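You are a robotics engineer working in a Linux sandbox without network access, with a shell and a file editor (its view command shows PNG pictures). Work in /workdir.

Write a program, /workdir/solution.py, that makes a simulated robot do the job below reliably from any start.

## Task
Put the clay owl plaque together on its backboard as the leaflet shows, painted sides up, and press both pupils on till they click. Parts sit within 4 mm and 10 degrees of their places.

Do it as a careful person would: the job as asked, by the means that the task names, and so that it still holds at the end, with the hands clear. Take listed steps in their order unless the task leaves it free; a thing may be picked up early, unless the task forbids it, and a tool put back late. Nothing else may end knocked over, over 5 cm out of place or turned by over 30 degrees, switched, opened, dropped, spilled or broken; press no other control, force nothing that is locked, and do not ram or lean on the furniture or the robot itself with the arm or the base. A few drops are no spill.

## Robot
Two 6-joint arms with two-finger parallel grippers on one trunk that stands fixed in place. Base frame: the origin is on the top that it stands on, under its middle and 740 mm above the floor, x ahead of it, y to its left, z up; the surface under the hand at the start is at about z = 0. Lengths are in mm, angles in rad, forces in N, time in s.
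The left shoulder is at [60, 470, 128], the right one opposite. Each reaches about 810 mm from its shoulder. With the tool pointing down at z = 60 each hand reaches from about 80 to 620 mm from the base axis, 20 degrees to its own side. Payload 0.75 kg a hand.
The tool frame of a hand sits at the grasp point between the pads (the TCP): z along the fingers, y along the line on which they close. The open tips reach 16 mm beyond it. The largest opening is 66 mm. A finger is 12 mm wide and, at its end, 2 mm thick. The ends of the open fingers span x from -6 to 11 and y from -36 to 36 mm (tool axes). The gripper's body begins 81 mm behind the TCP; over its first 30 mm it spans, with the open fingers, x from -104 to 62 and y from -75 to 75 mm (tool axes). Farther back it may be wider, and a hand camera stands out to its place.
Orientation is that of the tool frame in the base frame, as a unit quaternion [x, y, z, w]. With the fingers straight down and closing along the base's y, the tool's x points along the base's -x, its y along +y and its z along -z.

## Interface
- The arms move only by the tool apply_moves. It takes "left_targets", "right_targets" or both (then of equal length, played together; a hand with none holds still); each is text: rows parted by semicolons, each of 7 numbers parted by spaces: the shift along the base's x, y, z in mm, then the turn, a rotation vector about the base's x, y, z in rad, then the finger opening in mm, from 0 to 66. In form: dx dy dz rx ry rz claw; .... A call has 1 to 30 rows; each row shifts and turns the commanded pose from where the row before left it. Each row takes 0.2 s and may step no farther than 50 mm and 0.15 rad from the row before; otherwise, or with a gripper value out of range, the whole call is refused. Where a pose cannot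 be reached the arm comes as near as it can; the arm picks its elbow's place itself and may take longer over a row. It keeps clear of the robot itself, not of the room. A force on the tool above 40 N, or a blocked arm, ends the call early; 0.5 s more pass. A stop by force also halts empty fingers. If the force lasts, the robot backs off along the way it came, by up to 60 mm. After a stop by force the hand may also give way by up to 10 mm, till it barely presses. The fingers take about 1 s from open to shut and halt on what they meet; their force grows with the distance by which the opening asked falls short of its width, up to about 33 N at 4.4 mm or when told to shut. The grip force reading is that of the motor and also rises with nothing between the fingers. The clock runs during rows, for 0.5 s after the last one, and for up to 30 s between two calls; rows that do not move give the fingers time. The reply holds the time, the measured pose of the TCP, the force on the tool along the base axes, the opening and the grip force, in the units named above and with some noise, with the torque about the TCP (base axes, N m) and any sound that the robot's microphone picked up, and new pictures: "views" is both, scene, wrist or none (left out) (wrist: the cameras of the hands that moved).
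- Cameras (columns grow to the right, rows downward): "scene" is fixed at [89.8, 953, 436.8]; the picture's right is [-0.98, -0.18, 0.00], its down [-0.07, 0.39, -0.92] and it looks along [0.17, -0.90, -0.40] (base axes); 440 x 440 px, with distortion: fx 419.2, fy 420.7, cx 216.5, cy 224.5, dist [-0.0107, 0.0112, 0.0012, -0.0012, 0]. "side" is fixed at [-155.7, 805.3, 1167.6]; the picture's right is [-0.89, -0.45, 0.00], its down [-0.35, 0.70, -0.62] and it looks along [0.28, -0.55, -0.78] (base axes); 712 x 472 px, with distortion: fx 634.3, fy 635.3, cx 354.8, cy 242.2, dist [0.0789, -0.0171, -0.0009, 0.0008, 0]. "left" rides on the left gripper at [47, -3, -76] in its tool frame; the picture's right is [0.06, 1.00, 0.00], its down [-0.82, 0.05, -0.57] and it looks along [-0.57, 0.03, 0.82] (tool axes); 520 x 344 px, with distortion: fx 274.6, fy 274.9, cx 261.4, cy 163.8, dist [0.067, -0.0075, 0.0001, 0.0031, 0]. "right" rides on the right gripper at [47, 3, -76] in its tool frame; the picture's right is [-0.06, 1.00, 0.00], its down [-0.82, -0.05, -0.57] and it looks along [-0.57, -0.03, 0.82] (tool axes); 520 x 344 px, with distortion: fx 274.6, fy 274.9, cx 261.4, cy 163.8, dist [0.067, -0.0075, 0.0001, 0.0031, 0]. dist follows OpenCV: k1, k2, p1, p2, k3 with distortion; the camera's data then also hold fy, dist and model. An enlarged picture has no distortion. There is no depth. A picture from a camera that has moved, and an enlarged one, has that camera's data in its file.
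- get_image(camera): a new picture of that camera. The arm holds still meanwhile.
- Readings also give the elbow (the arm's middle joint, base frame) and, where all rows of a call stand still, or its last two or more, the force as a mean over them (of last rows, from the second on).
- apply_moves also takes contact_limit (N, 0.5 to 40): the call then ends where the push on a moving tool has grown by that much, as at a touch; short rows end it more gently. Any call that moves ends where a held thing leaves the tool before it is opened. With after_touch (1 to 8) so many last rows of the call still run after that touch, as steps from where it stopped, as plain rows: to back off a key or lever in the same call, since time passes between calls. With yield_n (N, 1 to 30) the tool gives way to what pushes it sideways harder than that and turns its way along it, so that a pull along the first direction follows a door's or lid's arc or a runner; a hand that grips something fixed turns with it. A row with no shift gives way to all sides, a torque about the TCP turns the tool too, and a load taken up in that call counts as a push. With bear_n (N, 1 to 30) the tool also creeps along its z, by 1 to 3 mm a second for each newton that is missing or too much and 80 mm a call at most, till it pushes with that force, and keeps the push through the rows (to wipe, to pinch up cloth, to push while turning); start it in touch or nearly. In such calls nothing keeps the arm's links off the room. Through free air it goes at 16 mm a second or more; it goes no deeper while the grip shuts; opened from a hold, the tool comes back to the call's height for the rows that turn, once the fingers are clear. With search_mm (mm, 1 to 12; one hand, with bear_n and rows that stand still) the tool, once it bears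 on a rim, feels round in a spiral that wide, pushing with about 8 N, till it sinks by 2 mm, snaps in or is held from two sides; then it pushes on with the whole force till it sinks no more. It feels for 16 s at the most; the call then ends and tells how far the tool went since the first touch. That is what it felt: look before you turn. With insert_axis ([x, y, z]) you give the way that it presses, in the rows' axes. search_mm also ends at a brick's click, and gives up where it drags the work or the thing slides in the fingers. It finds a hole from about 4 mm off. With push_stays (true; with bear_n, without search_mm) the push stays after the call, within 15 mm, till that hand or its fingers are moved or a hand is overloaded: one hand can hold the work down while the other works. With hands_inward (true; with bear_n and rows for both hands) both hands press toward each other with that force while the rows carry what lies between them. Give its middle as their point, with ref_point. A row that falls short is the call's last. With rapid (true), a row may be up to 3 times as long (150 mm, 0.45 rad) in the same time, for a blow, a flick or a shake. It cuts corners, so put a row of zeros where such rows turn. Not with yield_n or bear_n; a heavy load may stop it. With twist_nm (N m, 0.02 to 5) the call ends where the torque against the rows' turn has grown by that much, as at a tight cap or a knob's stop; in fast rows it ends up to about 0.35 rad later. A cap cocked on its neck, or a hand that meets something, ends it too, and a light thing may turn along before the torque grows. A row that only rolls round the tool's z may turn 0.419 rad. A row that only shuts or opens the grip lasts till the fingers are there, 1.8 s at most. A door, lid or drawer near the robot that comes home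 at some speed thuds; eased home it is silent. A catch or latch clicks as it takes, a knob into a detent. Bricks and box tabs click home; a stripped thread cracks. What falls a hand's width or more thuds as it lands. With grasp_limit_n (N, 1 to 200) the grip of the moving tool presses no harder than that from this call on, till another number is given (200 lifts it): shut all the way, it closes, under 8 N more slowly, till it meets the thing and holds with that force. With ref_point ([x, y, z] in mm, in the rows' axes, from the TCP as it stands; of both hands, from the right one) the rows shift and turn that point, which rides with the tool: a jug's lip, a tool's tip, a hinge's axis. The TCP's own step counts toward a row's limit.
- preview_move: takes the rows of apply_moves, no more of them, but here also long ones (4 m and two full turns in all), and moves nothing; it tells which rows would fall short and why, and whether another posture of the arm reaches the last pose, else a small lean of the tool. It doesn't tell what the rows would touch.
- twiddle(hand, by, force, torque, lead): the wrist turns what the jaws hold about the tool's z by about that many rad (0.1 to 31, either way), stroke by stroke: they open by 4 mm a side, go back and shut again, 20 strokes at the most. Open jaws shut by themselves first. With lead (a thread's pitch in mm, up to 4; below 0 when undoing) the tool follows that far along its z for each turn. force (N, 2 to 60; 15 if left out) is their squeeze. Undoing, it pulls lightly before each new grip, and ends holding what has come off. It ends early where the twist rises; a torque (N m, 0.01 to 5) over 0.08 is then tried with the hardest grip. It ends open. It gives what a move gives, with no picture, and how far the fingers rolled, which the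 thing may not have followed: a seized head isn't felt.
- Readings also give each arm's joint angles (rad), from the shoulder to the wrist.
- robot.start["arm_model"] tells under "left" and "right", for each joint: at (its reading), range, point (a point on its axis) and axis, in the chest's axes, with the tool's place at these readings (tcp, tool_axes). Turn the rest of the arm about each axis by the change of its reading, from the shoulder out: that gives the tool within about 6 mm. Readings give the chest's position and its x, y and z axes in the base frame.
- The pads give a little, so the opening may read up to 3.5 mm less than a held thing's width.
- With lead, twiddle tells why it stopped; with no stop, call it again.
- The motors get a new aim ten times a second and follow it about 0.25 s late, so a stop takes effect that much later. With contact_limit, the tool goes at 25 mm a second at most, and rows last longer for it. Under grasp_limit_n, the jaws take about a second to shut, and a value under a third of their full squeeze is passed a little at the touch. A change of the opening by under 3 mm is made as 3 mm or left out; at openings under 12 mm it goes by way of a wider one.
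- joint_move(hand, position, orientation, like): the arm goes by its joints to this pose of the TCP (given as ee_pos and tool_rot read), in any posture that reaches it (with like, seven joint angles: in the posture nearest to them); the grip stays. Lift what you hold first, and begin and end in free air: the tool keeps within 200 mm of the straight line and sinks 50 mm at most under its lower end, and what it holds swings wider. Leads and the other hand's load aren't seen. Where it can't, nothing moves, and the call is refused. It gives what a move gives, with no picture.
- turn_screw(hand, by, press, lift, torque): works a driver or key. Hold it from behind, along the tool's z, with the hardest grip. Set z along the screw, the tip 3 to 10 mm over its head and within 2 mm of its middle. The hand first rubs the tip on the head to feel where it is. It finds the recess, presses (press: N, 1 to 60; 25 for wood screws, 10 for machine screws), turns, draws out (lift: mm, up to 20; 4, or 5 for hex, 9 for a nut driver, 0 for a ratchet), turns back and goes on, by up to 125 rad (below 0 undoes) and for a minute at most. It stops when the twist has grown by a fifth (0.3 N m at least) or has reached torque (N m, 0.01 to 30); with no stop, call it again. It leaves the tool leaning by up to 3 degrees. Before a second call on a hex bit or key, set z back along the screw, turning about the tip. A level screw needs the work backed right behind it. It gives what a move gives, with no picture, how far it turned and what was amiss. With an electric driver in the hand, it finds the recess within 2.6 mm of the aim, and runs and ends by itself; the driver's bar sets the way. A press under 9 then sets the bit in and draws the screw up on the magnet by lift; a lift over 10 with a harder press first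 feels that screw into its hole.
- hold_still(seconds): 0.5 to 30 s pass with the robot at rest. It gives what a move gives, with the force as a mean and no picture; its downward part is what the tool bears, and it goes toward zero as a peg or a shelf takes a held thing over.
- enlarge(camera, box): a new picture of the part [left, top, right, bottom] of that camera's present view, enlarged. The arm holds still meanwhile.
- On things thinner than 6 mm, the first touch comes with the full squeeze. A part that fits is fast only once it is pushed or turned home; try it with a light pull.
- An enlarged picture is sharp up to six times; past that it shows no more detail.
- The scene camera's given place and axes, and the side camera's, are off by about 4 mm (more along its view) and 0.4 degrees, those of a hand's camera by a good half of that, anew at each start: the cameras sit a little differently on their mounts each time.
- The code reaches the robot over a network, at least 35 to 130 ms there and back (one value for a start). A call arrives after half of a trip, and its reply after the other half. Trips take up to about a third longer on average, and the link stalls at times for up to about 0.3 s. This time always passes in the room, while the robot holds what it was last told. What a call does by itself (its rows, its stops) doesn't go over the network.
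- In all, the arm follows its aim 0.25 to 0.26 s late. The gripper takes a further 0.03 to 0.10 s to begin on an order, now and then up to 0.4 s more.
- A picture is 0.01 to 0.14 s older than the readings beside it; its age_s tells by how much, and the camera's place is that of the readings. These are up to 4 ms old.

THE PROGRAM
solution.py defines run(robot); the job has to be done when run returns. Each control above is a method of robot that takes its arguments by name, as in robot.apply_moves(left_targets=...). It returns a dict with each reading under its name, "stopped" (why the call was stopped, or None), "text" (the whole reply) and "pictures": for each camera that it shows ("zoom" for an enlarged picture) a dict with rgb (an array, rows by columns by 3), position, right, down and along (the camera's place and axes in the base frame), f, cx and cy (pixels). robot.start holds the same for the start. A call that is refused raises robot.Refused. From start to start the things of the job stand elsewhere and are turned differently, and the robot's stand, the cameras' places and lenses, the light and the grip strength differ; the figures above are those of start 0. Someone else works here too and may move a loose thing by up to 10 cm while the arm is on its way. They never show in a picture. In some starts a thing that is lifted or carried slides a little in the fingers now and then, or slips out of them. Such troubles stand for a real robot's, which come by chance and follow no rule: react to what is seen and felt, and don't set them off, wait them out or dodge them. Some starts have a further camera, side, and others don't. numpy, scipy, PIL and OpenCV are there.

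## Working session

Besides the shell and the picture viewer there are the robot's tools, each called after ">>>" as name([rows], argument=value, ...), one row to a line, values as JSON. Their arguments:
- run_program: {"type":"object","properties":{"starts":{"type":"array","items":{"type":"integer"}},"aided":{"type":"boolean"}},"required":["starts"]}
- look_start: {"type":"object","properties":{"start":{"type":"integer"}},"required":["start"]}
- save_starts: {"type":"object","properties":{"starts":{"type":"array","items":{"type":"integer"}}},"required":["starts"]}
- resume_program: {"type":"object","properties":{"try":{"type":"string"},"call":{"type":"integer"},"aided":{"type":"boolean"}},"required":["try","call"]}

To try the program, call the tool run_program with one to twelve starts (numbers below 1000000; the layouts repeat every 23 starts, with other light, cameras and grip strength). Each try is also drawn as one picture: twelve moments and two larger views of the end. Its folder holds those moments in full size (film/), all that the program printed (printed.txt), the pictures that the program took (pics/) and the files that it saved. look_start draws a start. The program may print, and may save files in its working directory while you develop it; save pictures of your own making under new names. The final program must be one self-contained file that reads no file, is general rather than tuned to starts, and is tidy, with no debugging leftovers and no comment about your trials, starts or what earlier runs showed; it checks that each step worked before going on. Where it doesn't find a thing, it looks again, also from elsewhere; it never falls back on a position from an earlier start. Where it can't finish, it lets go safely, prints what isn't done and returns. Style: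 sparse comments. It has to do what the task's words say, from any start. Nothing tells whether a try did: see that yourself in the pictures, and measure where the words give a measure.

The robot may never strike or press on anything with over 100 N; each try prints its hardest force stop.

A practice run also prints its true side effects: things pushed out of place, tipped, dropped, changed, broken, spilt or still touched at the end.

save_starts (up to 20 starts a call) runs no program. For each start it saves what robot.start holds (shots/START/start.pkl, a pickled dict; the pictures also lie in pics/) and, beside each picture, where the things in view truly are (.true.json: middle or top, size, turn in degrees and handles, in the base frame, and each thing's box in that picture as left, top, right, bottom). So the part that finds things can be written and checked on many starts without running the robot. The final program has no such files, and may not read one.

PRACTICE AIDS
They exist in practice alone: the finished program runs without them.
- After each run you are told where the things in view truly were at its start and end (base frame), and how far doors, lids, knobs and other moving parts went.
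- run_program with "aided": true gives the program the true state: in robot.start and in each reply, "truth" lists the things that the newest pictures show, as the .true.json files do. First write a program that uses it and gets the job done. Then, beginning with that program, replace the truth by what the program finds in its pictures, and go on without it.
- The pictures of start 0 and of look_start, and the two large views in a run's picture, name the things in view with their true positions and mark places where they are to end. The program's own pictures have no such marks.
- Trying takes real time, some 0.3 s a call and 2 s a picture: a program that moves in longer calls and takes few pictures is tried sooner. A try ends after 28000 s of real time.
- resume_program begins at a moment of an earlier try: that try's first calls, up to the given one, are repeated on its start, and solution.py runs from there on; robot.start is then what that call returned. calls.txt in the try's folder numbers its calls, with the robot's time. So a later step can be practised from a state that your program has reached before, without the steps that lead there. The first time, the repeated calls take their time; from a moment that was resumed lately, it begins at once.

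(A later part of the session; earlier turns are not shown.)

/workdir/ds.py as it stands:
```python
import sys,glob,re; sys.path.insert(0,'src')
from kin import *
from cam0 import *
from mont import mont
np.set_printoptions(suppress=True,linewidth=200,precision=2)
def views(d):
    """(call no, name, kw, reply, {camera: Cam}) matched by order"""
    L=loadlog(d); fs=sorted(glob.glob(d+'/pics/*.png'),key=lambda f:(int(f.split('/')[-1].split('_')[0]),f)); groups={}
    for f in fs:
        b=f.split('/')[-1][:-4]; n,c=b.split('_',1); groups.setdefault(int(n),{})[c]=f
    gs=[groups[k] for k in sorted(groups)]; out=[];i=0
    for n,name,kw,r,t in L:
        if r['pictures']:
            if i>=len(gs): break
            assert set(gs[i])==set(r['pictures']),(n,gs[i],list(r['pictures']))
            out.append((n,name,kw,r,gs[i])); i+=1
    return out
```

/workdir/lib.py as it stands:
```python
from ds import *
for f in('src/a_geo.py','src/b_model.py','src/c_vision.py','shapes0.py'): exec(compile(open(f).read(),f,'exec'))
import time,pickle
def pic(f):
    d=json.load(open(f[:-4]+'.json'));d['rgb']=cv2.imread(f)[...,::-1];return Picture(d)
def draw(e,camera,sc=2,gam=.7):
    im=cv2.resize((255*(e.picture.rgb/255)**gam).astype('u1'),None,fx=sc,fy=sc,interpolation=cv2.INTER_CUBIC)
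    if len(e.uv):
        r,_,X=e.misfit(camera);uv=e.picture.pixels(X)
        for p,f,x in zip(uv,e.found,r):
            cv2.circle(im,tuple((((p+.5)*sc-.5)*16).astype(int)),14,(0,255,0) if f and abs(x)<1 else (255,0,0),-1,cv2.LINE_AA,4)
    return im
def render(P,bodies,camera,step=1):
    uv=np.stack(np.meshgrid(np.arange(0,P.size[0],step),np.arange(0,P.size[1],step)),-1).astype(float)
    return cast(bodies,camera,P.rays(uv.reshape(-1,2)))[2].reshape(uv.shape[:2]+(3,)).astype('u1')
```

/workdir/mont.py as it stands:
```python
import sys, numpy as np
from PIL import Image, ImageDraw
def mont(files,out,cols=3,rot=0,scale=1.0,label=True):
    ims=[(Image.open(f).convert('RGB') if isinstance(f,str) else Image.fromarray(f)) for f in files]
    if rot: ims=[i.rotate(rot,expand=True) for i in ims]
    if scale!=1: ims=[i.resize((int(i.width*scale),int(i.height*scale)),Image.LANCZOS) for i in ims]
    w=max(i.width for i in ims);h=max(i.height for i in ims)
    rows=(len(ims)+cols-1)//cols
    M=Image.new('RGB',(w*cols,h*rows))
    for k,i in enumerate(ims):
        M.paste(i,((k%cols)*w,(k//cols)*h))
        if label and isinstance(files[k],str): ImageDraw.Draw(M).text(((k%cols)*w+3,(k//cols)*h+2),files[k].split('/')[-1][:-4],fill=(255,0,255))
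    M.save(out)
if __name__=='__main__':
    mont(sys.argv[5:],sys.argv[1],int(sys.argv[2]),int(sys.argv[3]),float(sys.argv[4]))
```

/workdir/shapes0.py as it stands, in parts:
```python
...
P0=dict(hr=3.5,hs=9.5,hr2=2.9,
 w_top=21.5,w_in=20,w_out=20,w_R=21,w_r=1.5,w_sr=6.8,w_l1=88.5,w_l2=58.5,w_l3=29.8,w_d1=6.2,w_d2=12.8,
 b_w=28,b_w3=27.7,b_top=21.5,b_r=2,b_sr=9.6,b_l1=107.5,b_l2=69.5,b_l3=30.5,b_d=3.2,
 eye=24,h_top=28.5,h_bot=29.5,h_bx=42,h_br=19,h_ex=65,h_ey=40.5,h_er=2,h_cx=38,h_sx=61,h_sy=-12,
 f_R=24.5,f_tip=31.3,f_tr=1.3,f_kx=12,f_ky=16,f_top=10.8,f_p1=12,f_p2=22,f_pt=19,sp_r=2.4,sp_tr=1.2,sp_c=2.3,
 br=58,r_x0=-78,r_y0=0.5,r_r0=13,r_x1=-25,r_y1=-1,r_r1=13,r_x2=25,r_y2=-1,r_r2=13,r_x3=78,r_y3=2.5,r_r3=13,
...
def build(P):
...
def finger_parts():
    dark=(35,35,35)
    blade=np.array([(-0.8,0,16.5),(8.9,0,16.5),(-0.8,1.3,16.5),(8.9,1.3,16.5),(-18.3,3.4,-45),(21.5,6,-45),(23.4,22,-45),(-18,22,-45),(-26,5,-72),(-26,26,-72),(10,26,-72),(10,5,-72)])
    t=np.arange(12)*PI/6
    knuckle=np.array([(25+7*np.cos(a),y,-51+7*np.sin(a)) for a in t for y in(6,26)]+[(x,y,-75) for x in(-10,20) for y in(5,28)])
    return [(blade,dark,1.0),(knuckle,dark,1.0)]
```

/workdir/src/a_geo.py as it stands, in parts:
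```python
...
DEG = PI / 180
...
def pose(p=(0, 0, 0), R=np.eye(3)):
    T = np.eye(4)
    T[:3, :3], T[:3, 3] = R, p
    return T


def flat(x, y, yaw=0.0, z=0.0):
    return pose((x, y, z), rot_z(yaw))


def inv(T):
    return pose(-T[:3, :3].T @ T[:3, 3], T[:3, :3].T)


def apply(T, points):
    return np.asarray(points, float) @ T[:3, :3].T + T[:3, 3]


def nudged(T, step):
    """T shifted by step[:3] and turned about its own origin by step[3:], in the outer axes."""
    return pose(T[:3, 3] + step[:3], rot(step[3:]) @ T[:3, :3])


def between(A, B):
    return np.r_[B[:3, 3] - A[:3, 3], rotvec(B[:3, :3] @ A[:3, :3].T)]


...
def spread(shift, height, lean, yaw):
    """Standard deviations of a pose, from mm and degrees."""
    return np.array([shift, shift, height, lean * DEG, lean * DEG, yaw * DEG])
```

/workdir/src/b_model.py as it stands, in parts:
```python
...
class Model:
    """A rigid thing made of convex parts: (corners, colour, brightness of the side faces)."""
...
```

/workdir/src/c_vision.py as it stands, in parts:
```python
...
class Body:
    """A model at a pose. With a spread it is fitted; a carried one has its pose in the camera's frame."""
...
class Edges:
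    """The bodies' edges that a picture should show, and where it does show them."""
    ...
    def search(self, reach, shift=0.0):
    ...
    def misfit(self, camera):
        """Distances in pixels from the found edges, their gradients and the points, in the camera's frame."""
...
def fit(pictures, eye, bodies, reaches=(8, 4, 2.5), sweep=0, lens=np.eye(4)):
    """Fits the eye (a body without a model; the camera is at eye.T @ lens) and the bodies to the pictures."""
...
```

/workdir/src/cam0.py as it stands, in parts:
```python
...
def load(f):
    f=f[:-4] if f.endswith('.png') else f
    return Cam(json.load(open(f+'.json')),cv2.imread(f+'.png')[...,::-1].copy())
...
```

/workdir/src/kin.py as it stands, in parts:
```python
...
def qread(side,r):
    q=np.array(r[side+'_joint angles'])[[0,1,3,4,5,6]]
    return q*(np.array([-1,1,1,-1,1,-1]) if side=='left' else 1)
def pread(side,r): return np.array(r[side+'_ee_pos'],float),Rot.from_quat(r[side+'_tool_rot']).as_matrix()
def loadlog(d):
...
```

View /workdir/tmp/a.png

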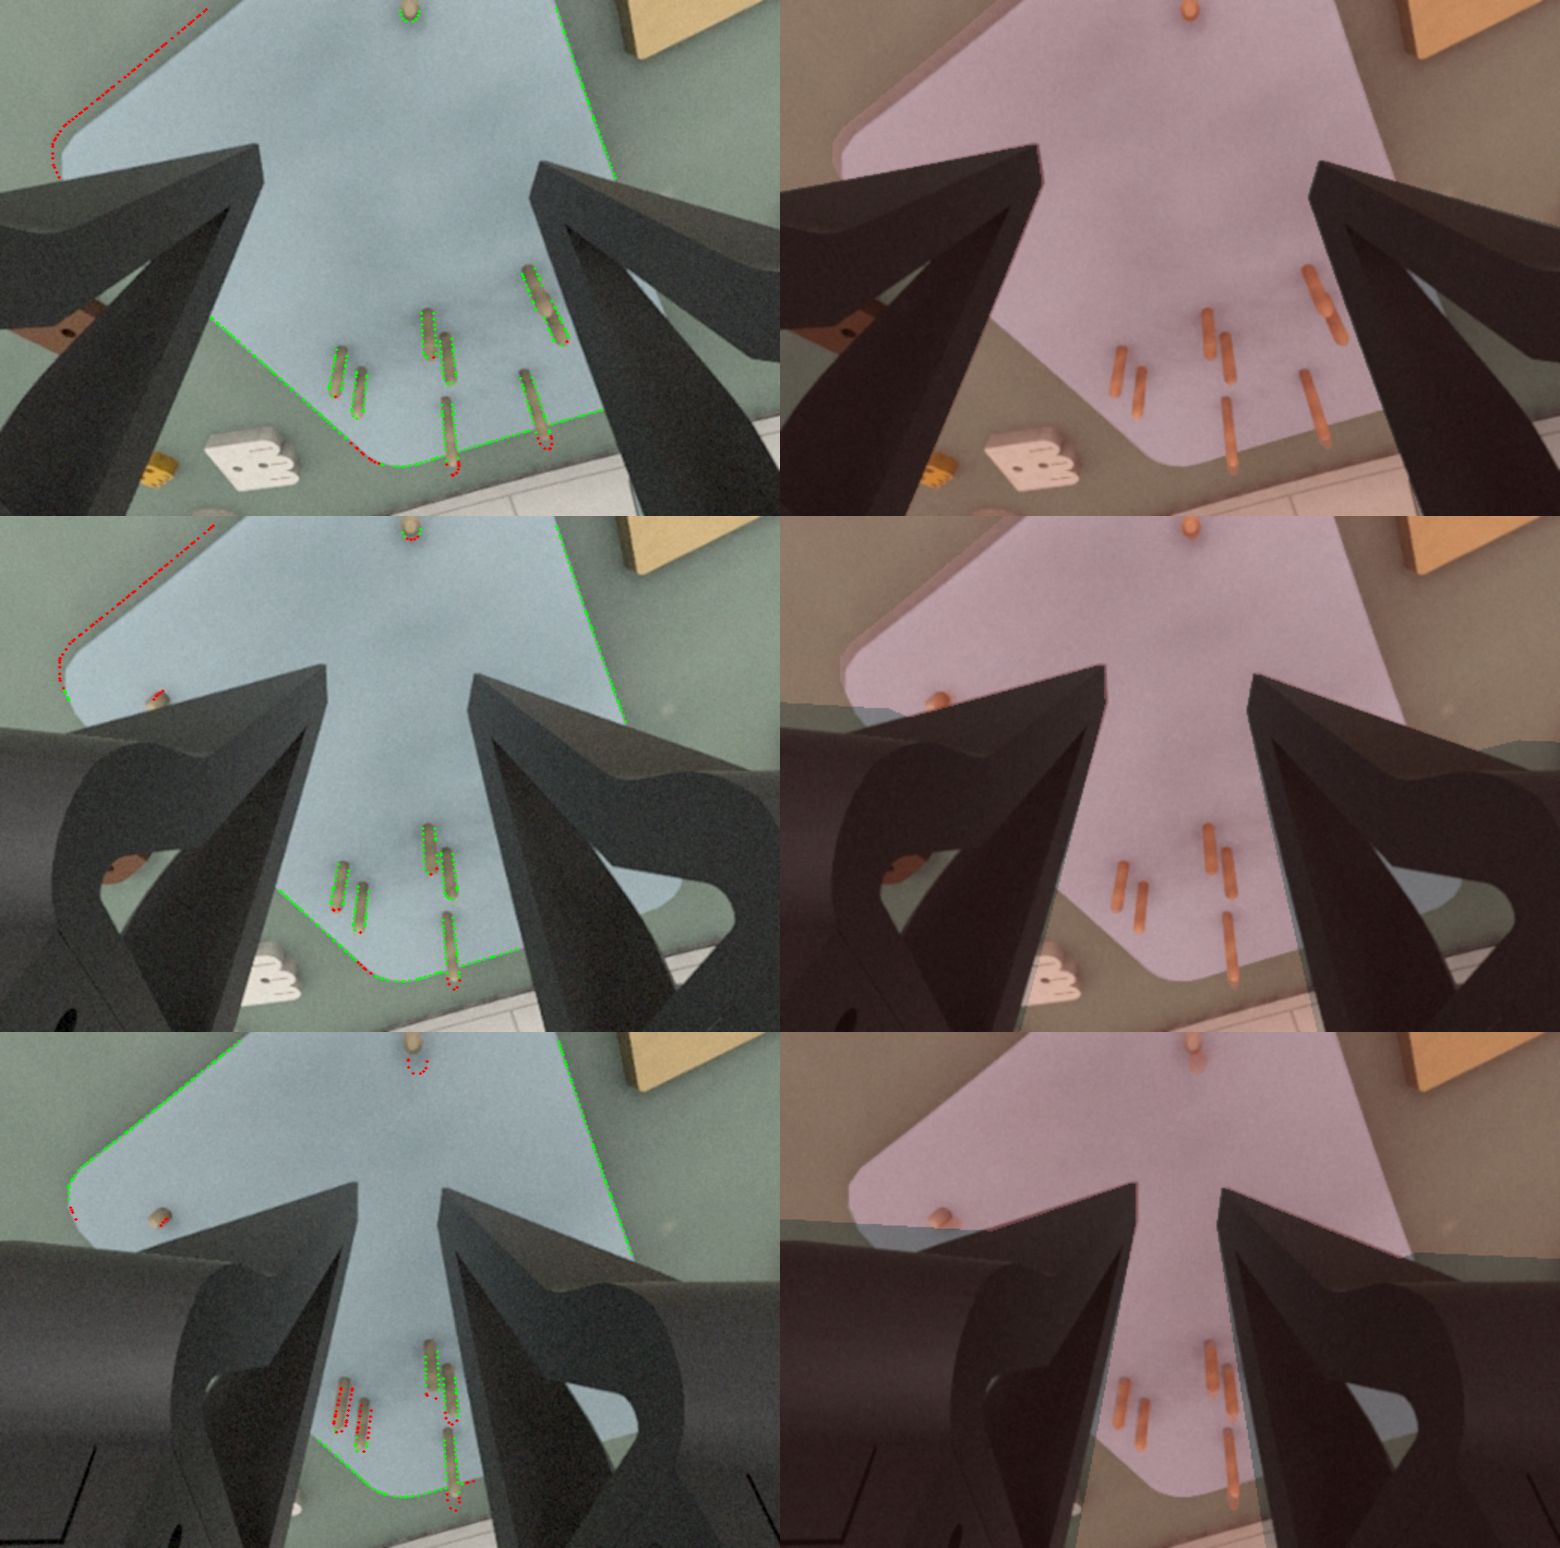

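```bash
cd /workdir; cat > ba.py <<'EOF'
from lib import *
import scipy.sparse as sp, scipy.sparse.linalg as spl, os
FR=Model(finger_parts());FL=Model([(c*(1,-1,1),a,b) for c,a,b in finger_parts()])
def fingers(L,w): return [Body(FR,L@pose((0,w/2,0)),carried=True,measured=False),Body(FL,L@pose((0,-w/2,0)),carried=True,measured=False)]
def stations(runs):
    S=[]
    for d in runs:
        for n,name,kw,r,g in views(d)[1:]:
            if 'zoom' in g:
                if kw['camera'] in('left','right'): S[-1]['files'].append(g['zoom'])
            else:
                for side in g:
                    if side in('left','right'):
                        tool=pose(*pread(side,r));P=pic(g[side])
                        S.append(dict(run=d,n=n,side=side,files=[g[side]],tool=tool,lens=inv(tool)@P.T,w=r[side+'_grip_width'],q=qread(side,r),T=tool))
    return S
def from_truth(t,M):
    m=M[t['name']];return flat(*t['centre'][:2],t['yaw']*DEG)@pose(-m.middle*(1,1,0))
if __name__=='__main__':
    P=dict(P0);P.update(B_y=30,B_ey=86,B_by=-97,B_te=49)
    S=stations(['runs/005_start0','runs/006_start0','runs/007_start0']);truth=loadlog('runs/006_start0')[0][3]['truth']
    M={k:Model(v) for k,v in build(P).items()}
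    names=[t['name'] for t in truth]+['foot','foot','pupil','pupil']
    T=[from_truth(t,M) for t in truth]+[flat(354,-289,135*DEG),flat(425,-195,100*DEG),flat(458,-326),flat(165,-112)]
    if os.path.exists('ba.pkl'):
        Pp,T,TS=pickle.load(open('ba.pkl','rb'));P.update(Pp)
        for s,t in zip(S,TS): s['T']=t
    for a in sys.argv[2:]: k,v=a.split('=');P[k]=float(v)
    for s in S: s['pics']=[pic(f) for f in s['files']]
    keys=list(P);nb=len(T)
    for it,reach in enumerate(eval(sys.argv[1])):
        parts=build(P);M={k:Model(v) for k,v in parts.items()}
        dV={k:[] for k in M}
        for j,key in enumerate(keys):
            Q=dict(P);Q[key]+=1e-4
            for k,v in build(Q).items():
                c=np.vstack([x[0] for x in v])
                if c.shape==M[k].corners.shape and abs(c-M[k].corners).max()>1e-9: dV[k].append((j,(c-M[k].corners)/1e-4))
        Js=[];rs=[];N=6*len(S)+3*nb+len(keys)+2;stat=np.zeros((nb,2));allr=[]
        for si,s in enumerate(S):
            B=[Body(M[n],t,spread(.3,.01,.01,.3) if i<16 else spread(4 if reach>6 else .3,.01,.01,5)) for i,(n,t) in enumerate(zip(names,T))]+fingers(inv(s['lens']),s['w'])
            if reach>6 and it==0:
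                for b in B[:16]: b.sigma=None
                eye=Body(None,s['tool'],spread(5,5,3,2));fit(s['pics'][:1],eye,B,sweep=20,lens=s['lens'],reaches=(8,5));s['T']=eye.T
                for b,t in zip(B,T): b.T=t
            cam=s['T']@s['lens'];s['sup']=[]
            for pi,p in enumerate(s['pics']):
                z=p.f[0]/274.6
                e=Edges(p,B,cam,most=500);e.search(reach*min(z,2))
                if not len(e.uv): continue
                r,g,X=e.misfit(cam);g=g@cam[:3,:3].T;W=apply(cam,X);wd=max(reach/5,.4)*z**.5
                w=e.found/(1+(r/wd)**2)/wd*(1 if pi else .7);J=np.zeros((len(r),N));s['sup'].append(np.mean(e.found&(abs(r)<1)))
                J[:,6*si:6*si+6]=-np.c_[g,np.cross(W-s['T'][:3,3],g)]
                J[:,-2+(pi>0)]=np.sign(e.contrast[:,0])*np.minimum(abs(e.contrast[:,0]),.5)
                r=r+J[:,-2+(pi>0)]*0
                for bi in np.unique(e.body):
                    k=e.body==bi;o=6*len(S)+3*bi;m=M[names[bi]]
                    stat[bi]+=k.sum(),(e.found&(abs(r)<1))[k].sum()
                    J[k,o:o+2]=g[k,:2];J[k,o+2]=np.cross(W[k]-T[bi][:3,3],g[k])[:,2]
                    gl=g[k]@T[bi][:3,:3];en=m.ends[e.sample[k]];al=m.along[e.sample[k]]
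                    for j,D in dV[names[bi]]: J[k,6*len(S)+3*nb+j]=np.sum(gl*(D[en[:,0]]*(1-al)+D[en[:,1]]*al),1)
                Js.append(sp.csr_matrix(J*w[:,None]));rs.append(r*w);allr.append(r[e.found])
                if it==len(eval(sys.argv[1]))-1: cv2.imwrite(f'tmp/ba_{si:03d}_{pi}.png',draw(e,cam,1.5)[...,::-1])
        J=sp.vstack(Js);r=np.concatenate(rs);H=(J.T@J).toarray();b=-J.T@r
        for si,s in enumerate(S):
            k=spread(5,5,3,3)**-2;H[range(6*si,6*si+6),range(6*si,6*si+6)]+=k;b[6*si:6*si+6]+=k*between(s['T'],s['tool'])
        for bi in range(nb):
            o=6*len(S)+3*bi;k=np.array([.05,.05,.05*DEG])**-2 if bi<16 else np.array([5,5,.3])**-2.
            H[range(o,o+3),range(o,o+3)]+=k
            if bi<16: b[o:o+3]+=k*between(T[bi],from_truth(truth[bi],M))[[0,1,5]]
        o=6*len(S)+3*nb;H[range(o,N),range(o,N)]+=4
        x=np.linalg.solve(H,b)
        for si,s in enumerate(S): s['T']=nudged(s['T'],x[6*si:6*si+6])
        for bi in range(nb): v=x[6*len(S)+3*bi:][:3];T[bi]=nudged(T[bi],np.array([v[0],v[1],0,0,0,v[2]]))
        for j,key in enumerate(keys): P[key]+=x[o+j]
        print(it,reach,'med',np.median(abs(np.concatenate(allr))).round(3),'bias',x[-2:],'sup',(stat[:,1]/stat[:,0]).round(2),flush=True)
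    pickle.dump((P,T,[s['T'] for s in S]),open('ba.pkl','wb'))
    print(' '.join(f'{k}={v:.2f}' for k,v in P.items()))
    print('weak',[(i,np.round(s['sup'],2).tolist()) for i,s in enumerate(S) if min(s['sup'])<.7])
    for t,x in zip(truth,T): m=M[t['name']];print(t['name'],np.ptp(m.corners,axis=0),t['size'],between(from_truth(t,M),x)[[0,1,5]]*[1,1,57.3])
EOF
time python3 ba.py "[8,8,7,5,5,4,3,3,2.5,2,2]"
```

```text
0 8 med 0.599 bias [-0.46 -0.21] sup [0.42 0.75 0.63 0.5  0.74 0.65 0.88 0.8  0.7  0.73 0.69 0.56 0.59 0.62 0.6  0.5  0.13 0.1  0.39 0.05]
1 8 med 0.447 bias [-0.43 -0.19] sup [0.59 0.83 0.74 0.6  0.85 0.74 0.9  0.9  0.74 0.77 0.79 0.64 0.65 0.62 0.62 0.7  0.27 0.39 0.55 0.06]
2 7 med 0.374 bias [-0.39 -0.25] sup [0.75 0.88 0.77 0.64 0.86 0.72 0.89 0.93 0.74 0.75 0.81 0.68 0.66 0.6  0.63 0.71 0.54 0.63 0.62 0.09]
3 5 med 0.325 bias [-0.35 -0.3 ] sup [0.78 0.88 0.79 0.69 0.85 0.78 0.89 0.93 0.79 0.75 0.83 0.7  0.67 0.6  0.62 0.73 0.6  0.67 0.65 0.16]
4 5 med 0.292 bias [-0.36 -0.33] sup [0.79 0.87 0.79 0.71 0.84 0.78 0.89 0.92 0.8  0.75 0.82 0.69 0.69 0.61 0.62 0.73 0.63 0.69 0.66 0.25]
5 4 med 0.28 bias [-0.34 -0.35] sup [0.79 0.87 0.79 0.73 0.84 0.78 0.89 0.92 0.8  0.73 0.81 0.69 0.71 0.61 0.62 0.72 0.63 0.69 0.68 0.35]
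6 3 med 0.264 bias [-0.3  -0.34] sup [0.78 0.86 0.8  0.73 0.83 0.77 0.88 0.92 0.8  0.73 0.81 0.69 0.73 0.61 0.63 0.71 0.63 0.69 0.67 0.45]
7 3 med 0.254 bias [-0.3  -0.36] sup [0.78 0.86 0.8  0.73 0.83 0.77 0.86 0.91 0.8  0.71 0.8  0.69 0.73 0.61 0.64 0.7  0.63 0.68 0.65 0.51]
8 2.5 med 0.247 bias [-0.28 -0.35] sup [0.77 0.86 0.8  0.73 0.83 0.77 0.84 0.91 0.8  0.69 0.8  0.68 0.74 0.61 0.64 0.7  0.64 0.67 0.63 0.56]
9 2 med 0.233 bias [-0.25 -0.33] sup [0.77 0.85 0.8  0.73 0.83 0.76 0.82 0.91 0.8  0.67 0.79 0.68 0.73 0.58 0.62 0.69 0.63 0.66 0.62 0.58]
10 2 med 0.228 bias [-0.25 -0.34] sup [0.77 0.85 0.79 0.73 0.83 0.76 0.8  0.91 0.8  0.67 0.79 0.68 0.73 0.58 0.61 0.69 0.63 0.67 0.61 0.57]
hr=3.61 hs=9.48 hr2=3.00 w_top=21.75 w_in=20.00 w_out=20.08 w_R=20.13 w_r=2.11 w_sr=6.86 w_l1=88.14 w_l2=57.84 w_l3=29.25 w_d1=5.74 w_d2=12.97 b_w=28.05 b_w3=27.99 b_top=21.51 b_r=2.18 b_sr=9.62 b_l1=107.10 b_l2=69.23 b_l3=31.00 b_d=3.01 eye=24.00 h_top=27.99 h_bot=30.21 h_bx=39.38 h_br=22.76 h_ex=64.80 h_ey=39.32 h_er=2.59 h_cx=37.79 h_sx=60.50 h_sy=-12.03 f_R=25.04 f_tip=30.14 f_tr=2.19 f_kx=11.88 f_ky=16.02 f_top=9.62 f_p1=12.08 f_p2=22.08 f_pt=19.45 sp_r=2.54 sp_tr=1.18 sp_c=2.82 br=58.53 r_x0=-76.50 r_y0=-1.01 r_r0=13.18 r_x1=-28.74 r_y1=-3.22 r_r1=13.22 r_x2=27.76 r_y2=-1.82 r_r2=13.03 r_x3=79.18 r_y3=1.73 r_r3=13.06 l_x=-70.50 l_y=15.56 l_a=2.17 m_x=75.04 m_y=19.27 m_a=0.92 l_l=12.69 l_w=6.43 l_h=9.53 r_p1=11.50 r_p2=23.06 r_py=1.46 r_pt=17.36 t_w=12.56 t_top=6.42 t_r=4.05 t_bot=4.74 t_x=8.20 t_y=6.93 t_l=9.15 t_ww=4.50 t_m=6.92 t_h=6.04 k_top=11.78 k_tr=1.54 k_x1=6.43 k_y1=1.37 k_x2=4.60 k_y2=-8.79 k_bot=15.65 k_h=13.13 e_R=14.87 e_c=0.50 p_R=8.45 p_h=9.35 p_r1=5.52 p_h1=11.29 p_r2=2.71 p_h2=12.88 B_w=96.54 B_l=131.56 B_r=25.66 B_h=13.25 B_x=51.96 B_y=23.57 B_ey=79.04 B_by=-99.87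 B_t1=41.46 B_t2=41.51 B_te=49.44 B_tb=21.56 g_r=2.98 g_tr=3.02 g_c=1.75
weak [(23, [0.34, 0.84]), (24, [0.4, 0.87]), (25, [0.41, 0.99]), (26, [0.39, 0.89]), (32, [0.3, 0.8]), (33, [0.6, 0.92]), (34, [0.66, 0.93]), (35, [0.34, 0.88]), (36, [0.46, 0.85]), (40, [0.52, 0.86]), (41, [0.63, 0.89]), (42, [0.74, 0.69]), (43, [0.58, 0.92]), (44, [0.45, 0.86]), (46, [0.58, 0.87]), (47, [0.59, 0.9]), (49, [0.53, 0.94]), (51, [0.31, 0.93]), (52, [0.75, 0.63]), (53, [0.78, 0.6]), (54, [0.4, 0.98]), (55, [0.89, 0.49]), (56, [0.78, 0.65]), (58, [0.95, 0.65]), (60, [0.36, 0.66]), (61, [0.55, 0.63]), (62, [0.37, 0.81]), (64, [0.18, 0.78]), (65, [0.87, 0.02]), (66, [0.78, 0.66]), (69, [0.79, 0.4]), (70, [0.77, 0.64]), (71, [0.45, 0.85]), (72, [0.71, 0.67]), (74, [0.87, 0.08]), (75, [0.69, 0.56]), (76, [0.59, 0.9]), (77, [0.38, 0.73]), (78, [0.59, 0.75]), (79, [0.77, 0.58]), (80, [0.33, 0.81]), (81, [0.73, 0.65]), (82, [0.51, 0.93]), (83, [0.72, 0.41]), (84, [0.77, 0.24]), (85, [0.69, 0.86]), (86, [0.6, 0.92]), (88, [0.49, 0.92]), (89, [0.72, 0.47]), (100, [0.79, 0.64]), (101, [0.88, 0.15]), (103, [0.43, 0.75]), (106, [0.63, 0.45])]
plaque backboard [193.07 263.1   49.44] [194.0, 264.0, 51.0] [0.14 0.04 0.17]
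long breast piece [ 56.1  128.61  10.02] [56.0, 129.0, 10.0] [-0.02  0.15  0.39]
medium breast piece [56.1  90.75 10.02] [56.0, 91.0, 10.0] [-0.18 -0.12  0.38]
short breast piece [55.98 52.51 10.02] [55.0, 52.0, 10.0] [ 0.05 -0.31 -0.05]
long left wing [ 40.08 109.89  10.02] [40.0, 110.0, 10.0] [-0.06  0.16  0.18]
medium left wing [40.08 79.59 10.02] [40.0, 80.0, 10.0] [ 0.26  0.13 -0.04]
short left wing [40.08 51.07 10.02] [40.0, 51.0, 10.0] [0.03 0.04 0.  ]
long right wing [ 40.08 109.89  10.02] [40.0, 110.0, 10.0] [-0.13 -0.02  0.46]
medium right wing [40.08 79.59 10.02] [40.0, 80.0, 10.0] [ 0.08 -0.11 -0.19]
short right wing [40.08 51.07 10.02] [40.0, 52.0, 10.0] [-0.05  0.1  -0.01]
owl head [134.76  72.11  10.02] [134.0, 72.0, 10.0] [-0.03 -0.06  0.06]
owl face [98.09 57.39 19.44] [97.0, 57.0, 19.0] [-0.03  0.19  0.16]
owl beak [15.95 30.52 13.14] [16.0, 30.0, 13.0] [-0.   -0.02  0.07]
eye ring [29.74 29.74 10.02] [30.0, 30.0, 10.0] [-0.08 -0.08 -0.  ]
eye ring [29.74 29.74 10.02] [30.0, 30.0, 10.0] [ 0.12  0.03 -0.  ]
clay branch [181.91  46.52  17.52] [182.0, 46.0, 19.0] [-0.07 -0.12 -0.05]
real	1m9.797s
user	1m12.640s
sys	0m1.319s
```

```bash
cd /workdir; python3 mont.py tmp/a.png 2 0 1 tmp/ba_{023_0,032_0,065_1,084_1,101_1,106_1}.png
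```

```text
(no output)
```

View /workdir/tmp/a.png

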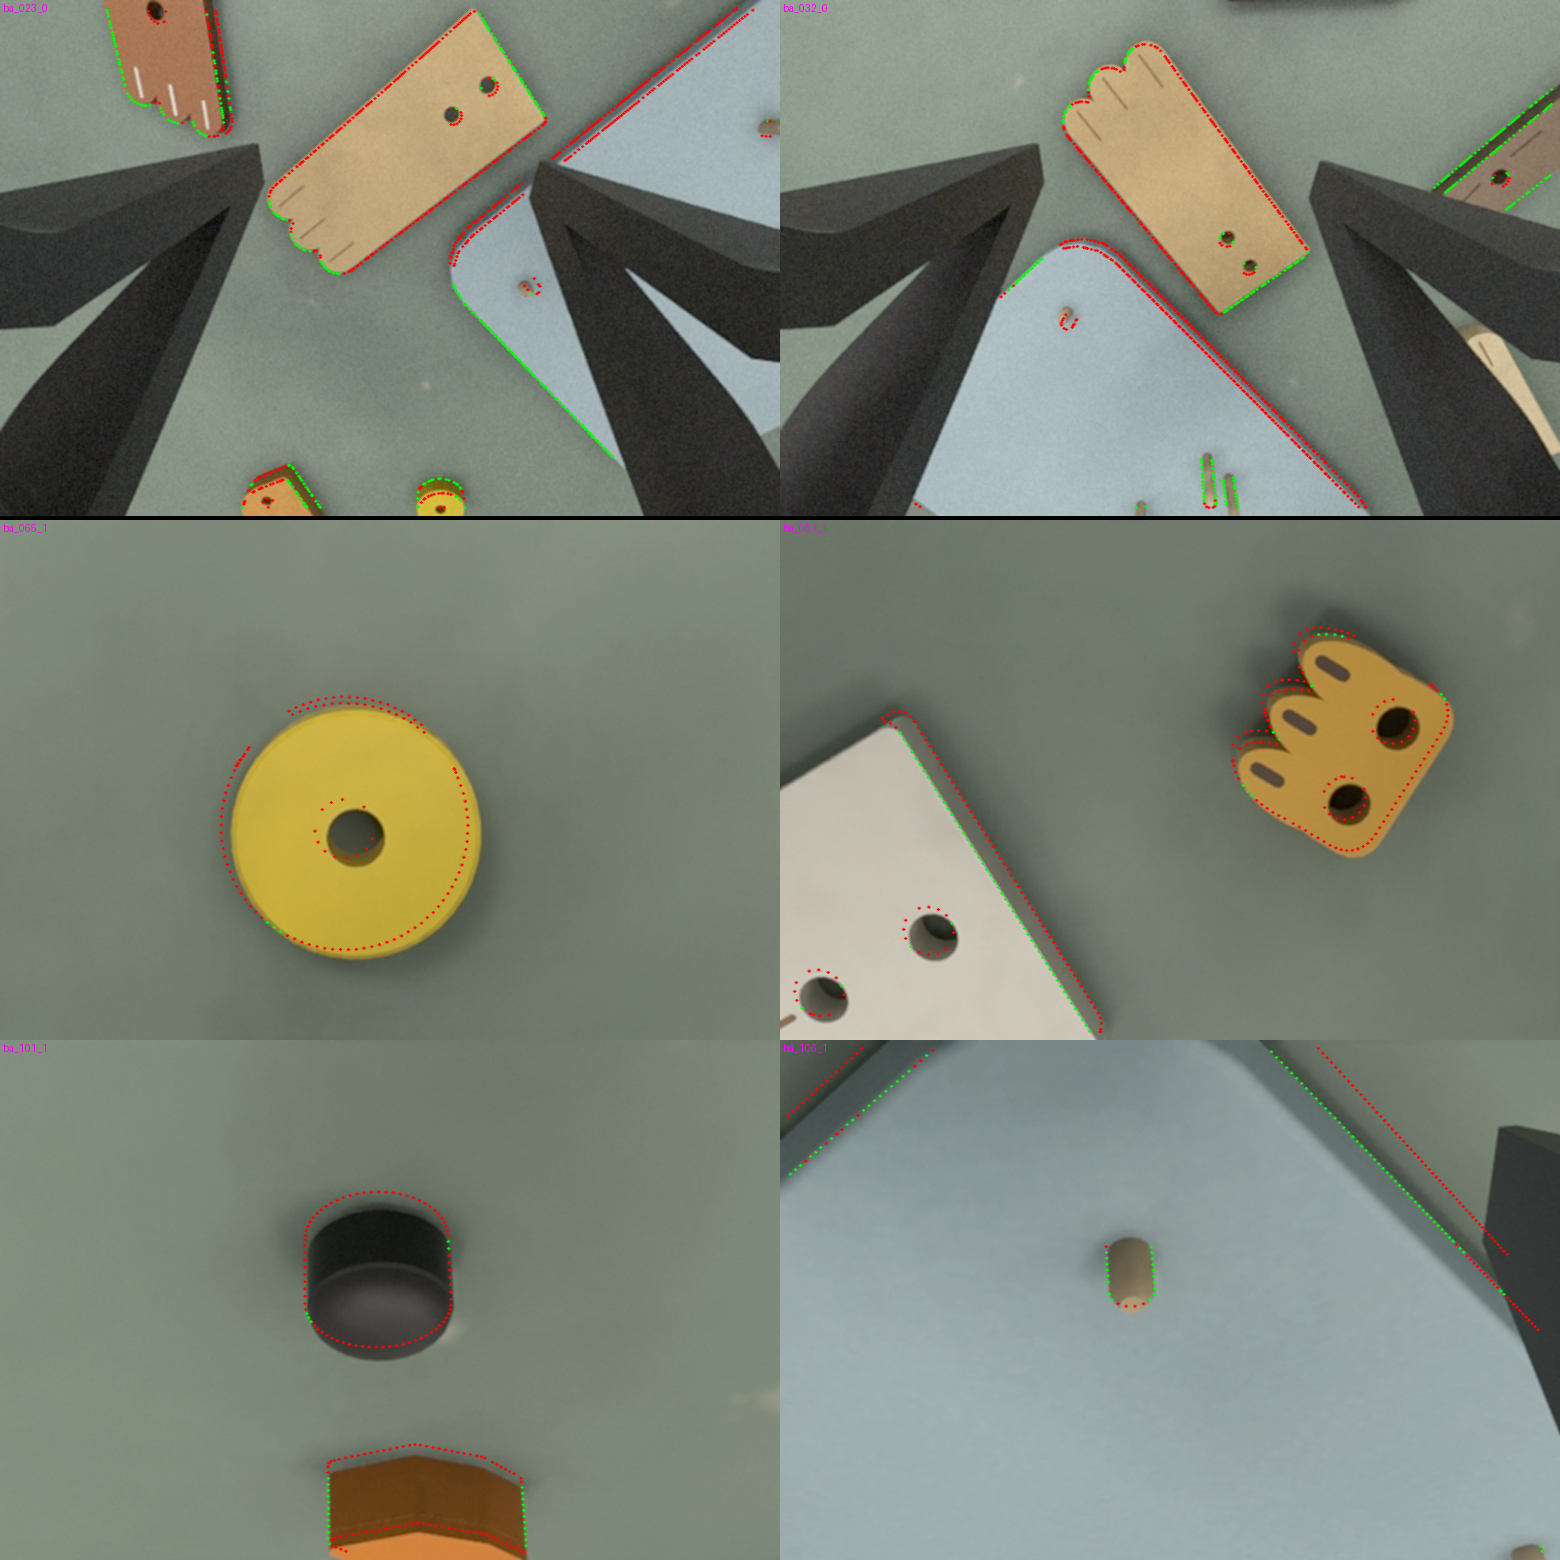

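```bash
cd /workdir; python3 - <<'EOF'
s=open('ba.py').read()
s=s.replace("""if kw['camera'] in('left','right'): S[-1]['files'].append(g['zoom'])""",
"""if kw['camera'] in('left','right'):
                    side=kw['camera'];tool=pose(*pread(side,r));P=pic(g['zoom'])
                    S.append(dict(S[-1],files=[g['zoom']],zoom=True,n=n,tool=tool,lens=inv(tool)@P.T))""")
s=s.replace("""            if reach>6 and it==0:
                for b in B[:16]: b.sigma=None
                eye=Body(None,s['tool'],spread(5,5,3,2));fit(s['pics'][:1],eye,B,sweep=20,lens=s['lens'],reaches=(8,5));s['T']=eye.T""",
"""            if it in(0,3):
                for b in B: b.sigma=None
                if s.get('zoom'):
                    w=S[si-1];eye=Body(None,w['T']@inv(w['tool'])@s['tool'],spread(1,1,.3,.3))
                else: eye=Body(None,s['tool'],spread(5,5,3,2))
                fit(s['pics'][:1],eye,B,sweep=24,lens=s['lens'],reaches=(8,5,3));s['T']=eye.T""")
s=s.replace("for s,t in zip(S,TS): s['T']=t","pass")
s=s.replace("z=p.f[0]/274.6","z=p.f[0]/274.6;pi=int(bool(s.get('zoom')))")
s=s.replace("""        for bi in range(nb):
            o=6*len(S)+3*bi;k=""","""            if s.get('zoom'):
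                w=S[si-1];k=spread(.7,.7,.15,.15)**-2;d=between(s['T'],w['T']@inv(w['tool'])@s['tool'])
                for u,su in((si,1),(si-1,-1)):
                    b[6*u:6*u+6]+=su*k*d
                    for v,sv in((si,1),(si-1,-1)): H[range(6*u,6*u+6),range(6*v,6*v+6)]+=su*sv*k
        for bi in range(nb):
            o=6*len(S)+3*bi;k=""")
open('ba.py','w').write(s)
EOF
rm tmp/ba_*; time python3 ba.py "[5,4,4,4,3,3,2.5,2,2,2]" g_tr=1.5 g_c=3 B_h=12 B_w=97 B_l=132 B_te=51
```

```text
Traceback (most recent call last):
  File "/workdir/ba.py", line 23, in <module>
    S=stations(['runs/005_start0','runs/006_start0','runs/007_start0']);truth=loadlog('runs/006_start0')[0][3]['truth']
  File "/workdir/ba.py", line 11, in stations
    side=kw['camera'];tool=pose(*pread(side,r));P=pic(g['zoom'])
                                 ~~~~~^^^^^^^^
  File "/workdir/src/kin.py", line 29, in pread
    def pread(side,r): return np.array(r[side+'_ee_pos'],float),Rot.from_quat(r[side+'_tool_rot']).as_matrix()
                                       ~^^^^^^^^^^^^^^^^
KeyError: 'left_ee_pos'

real	0m0.452s
user	0m0.588s
sys	0m0.063s
```

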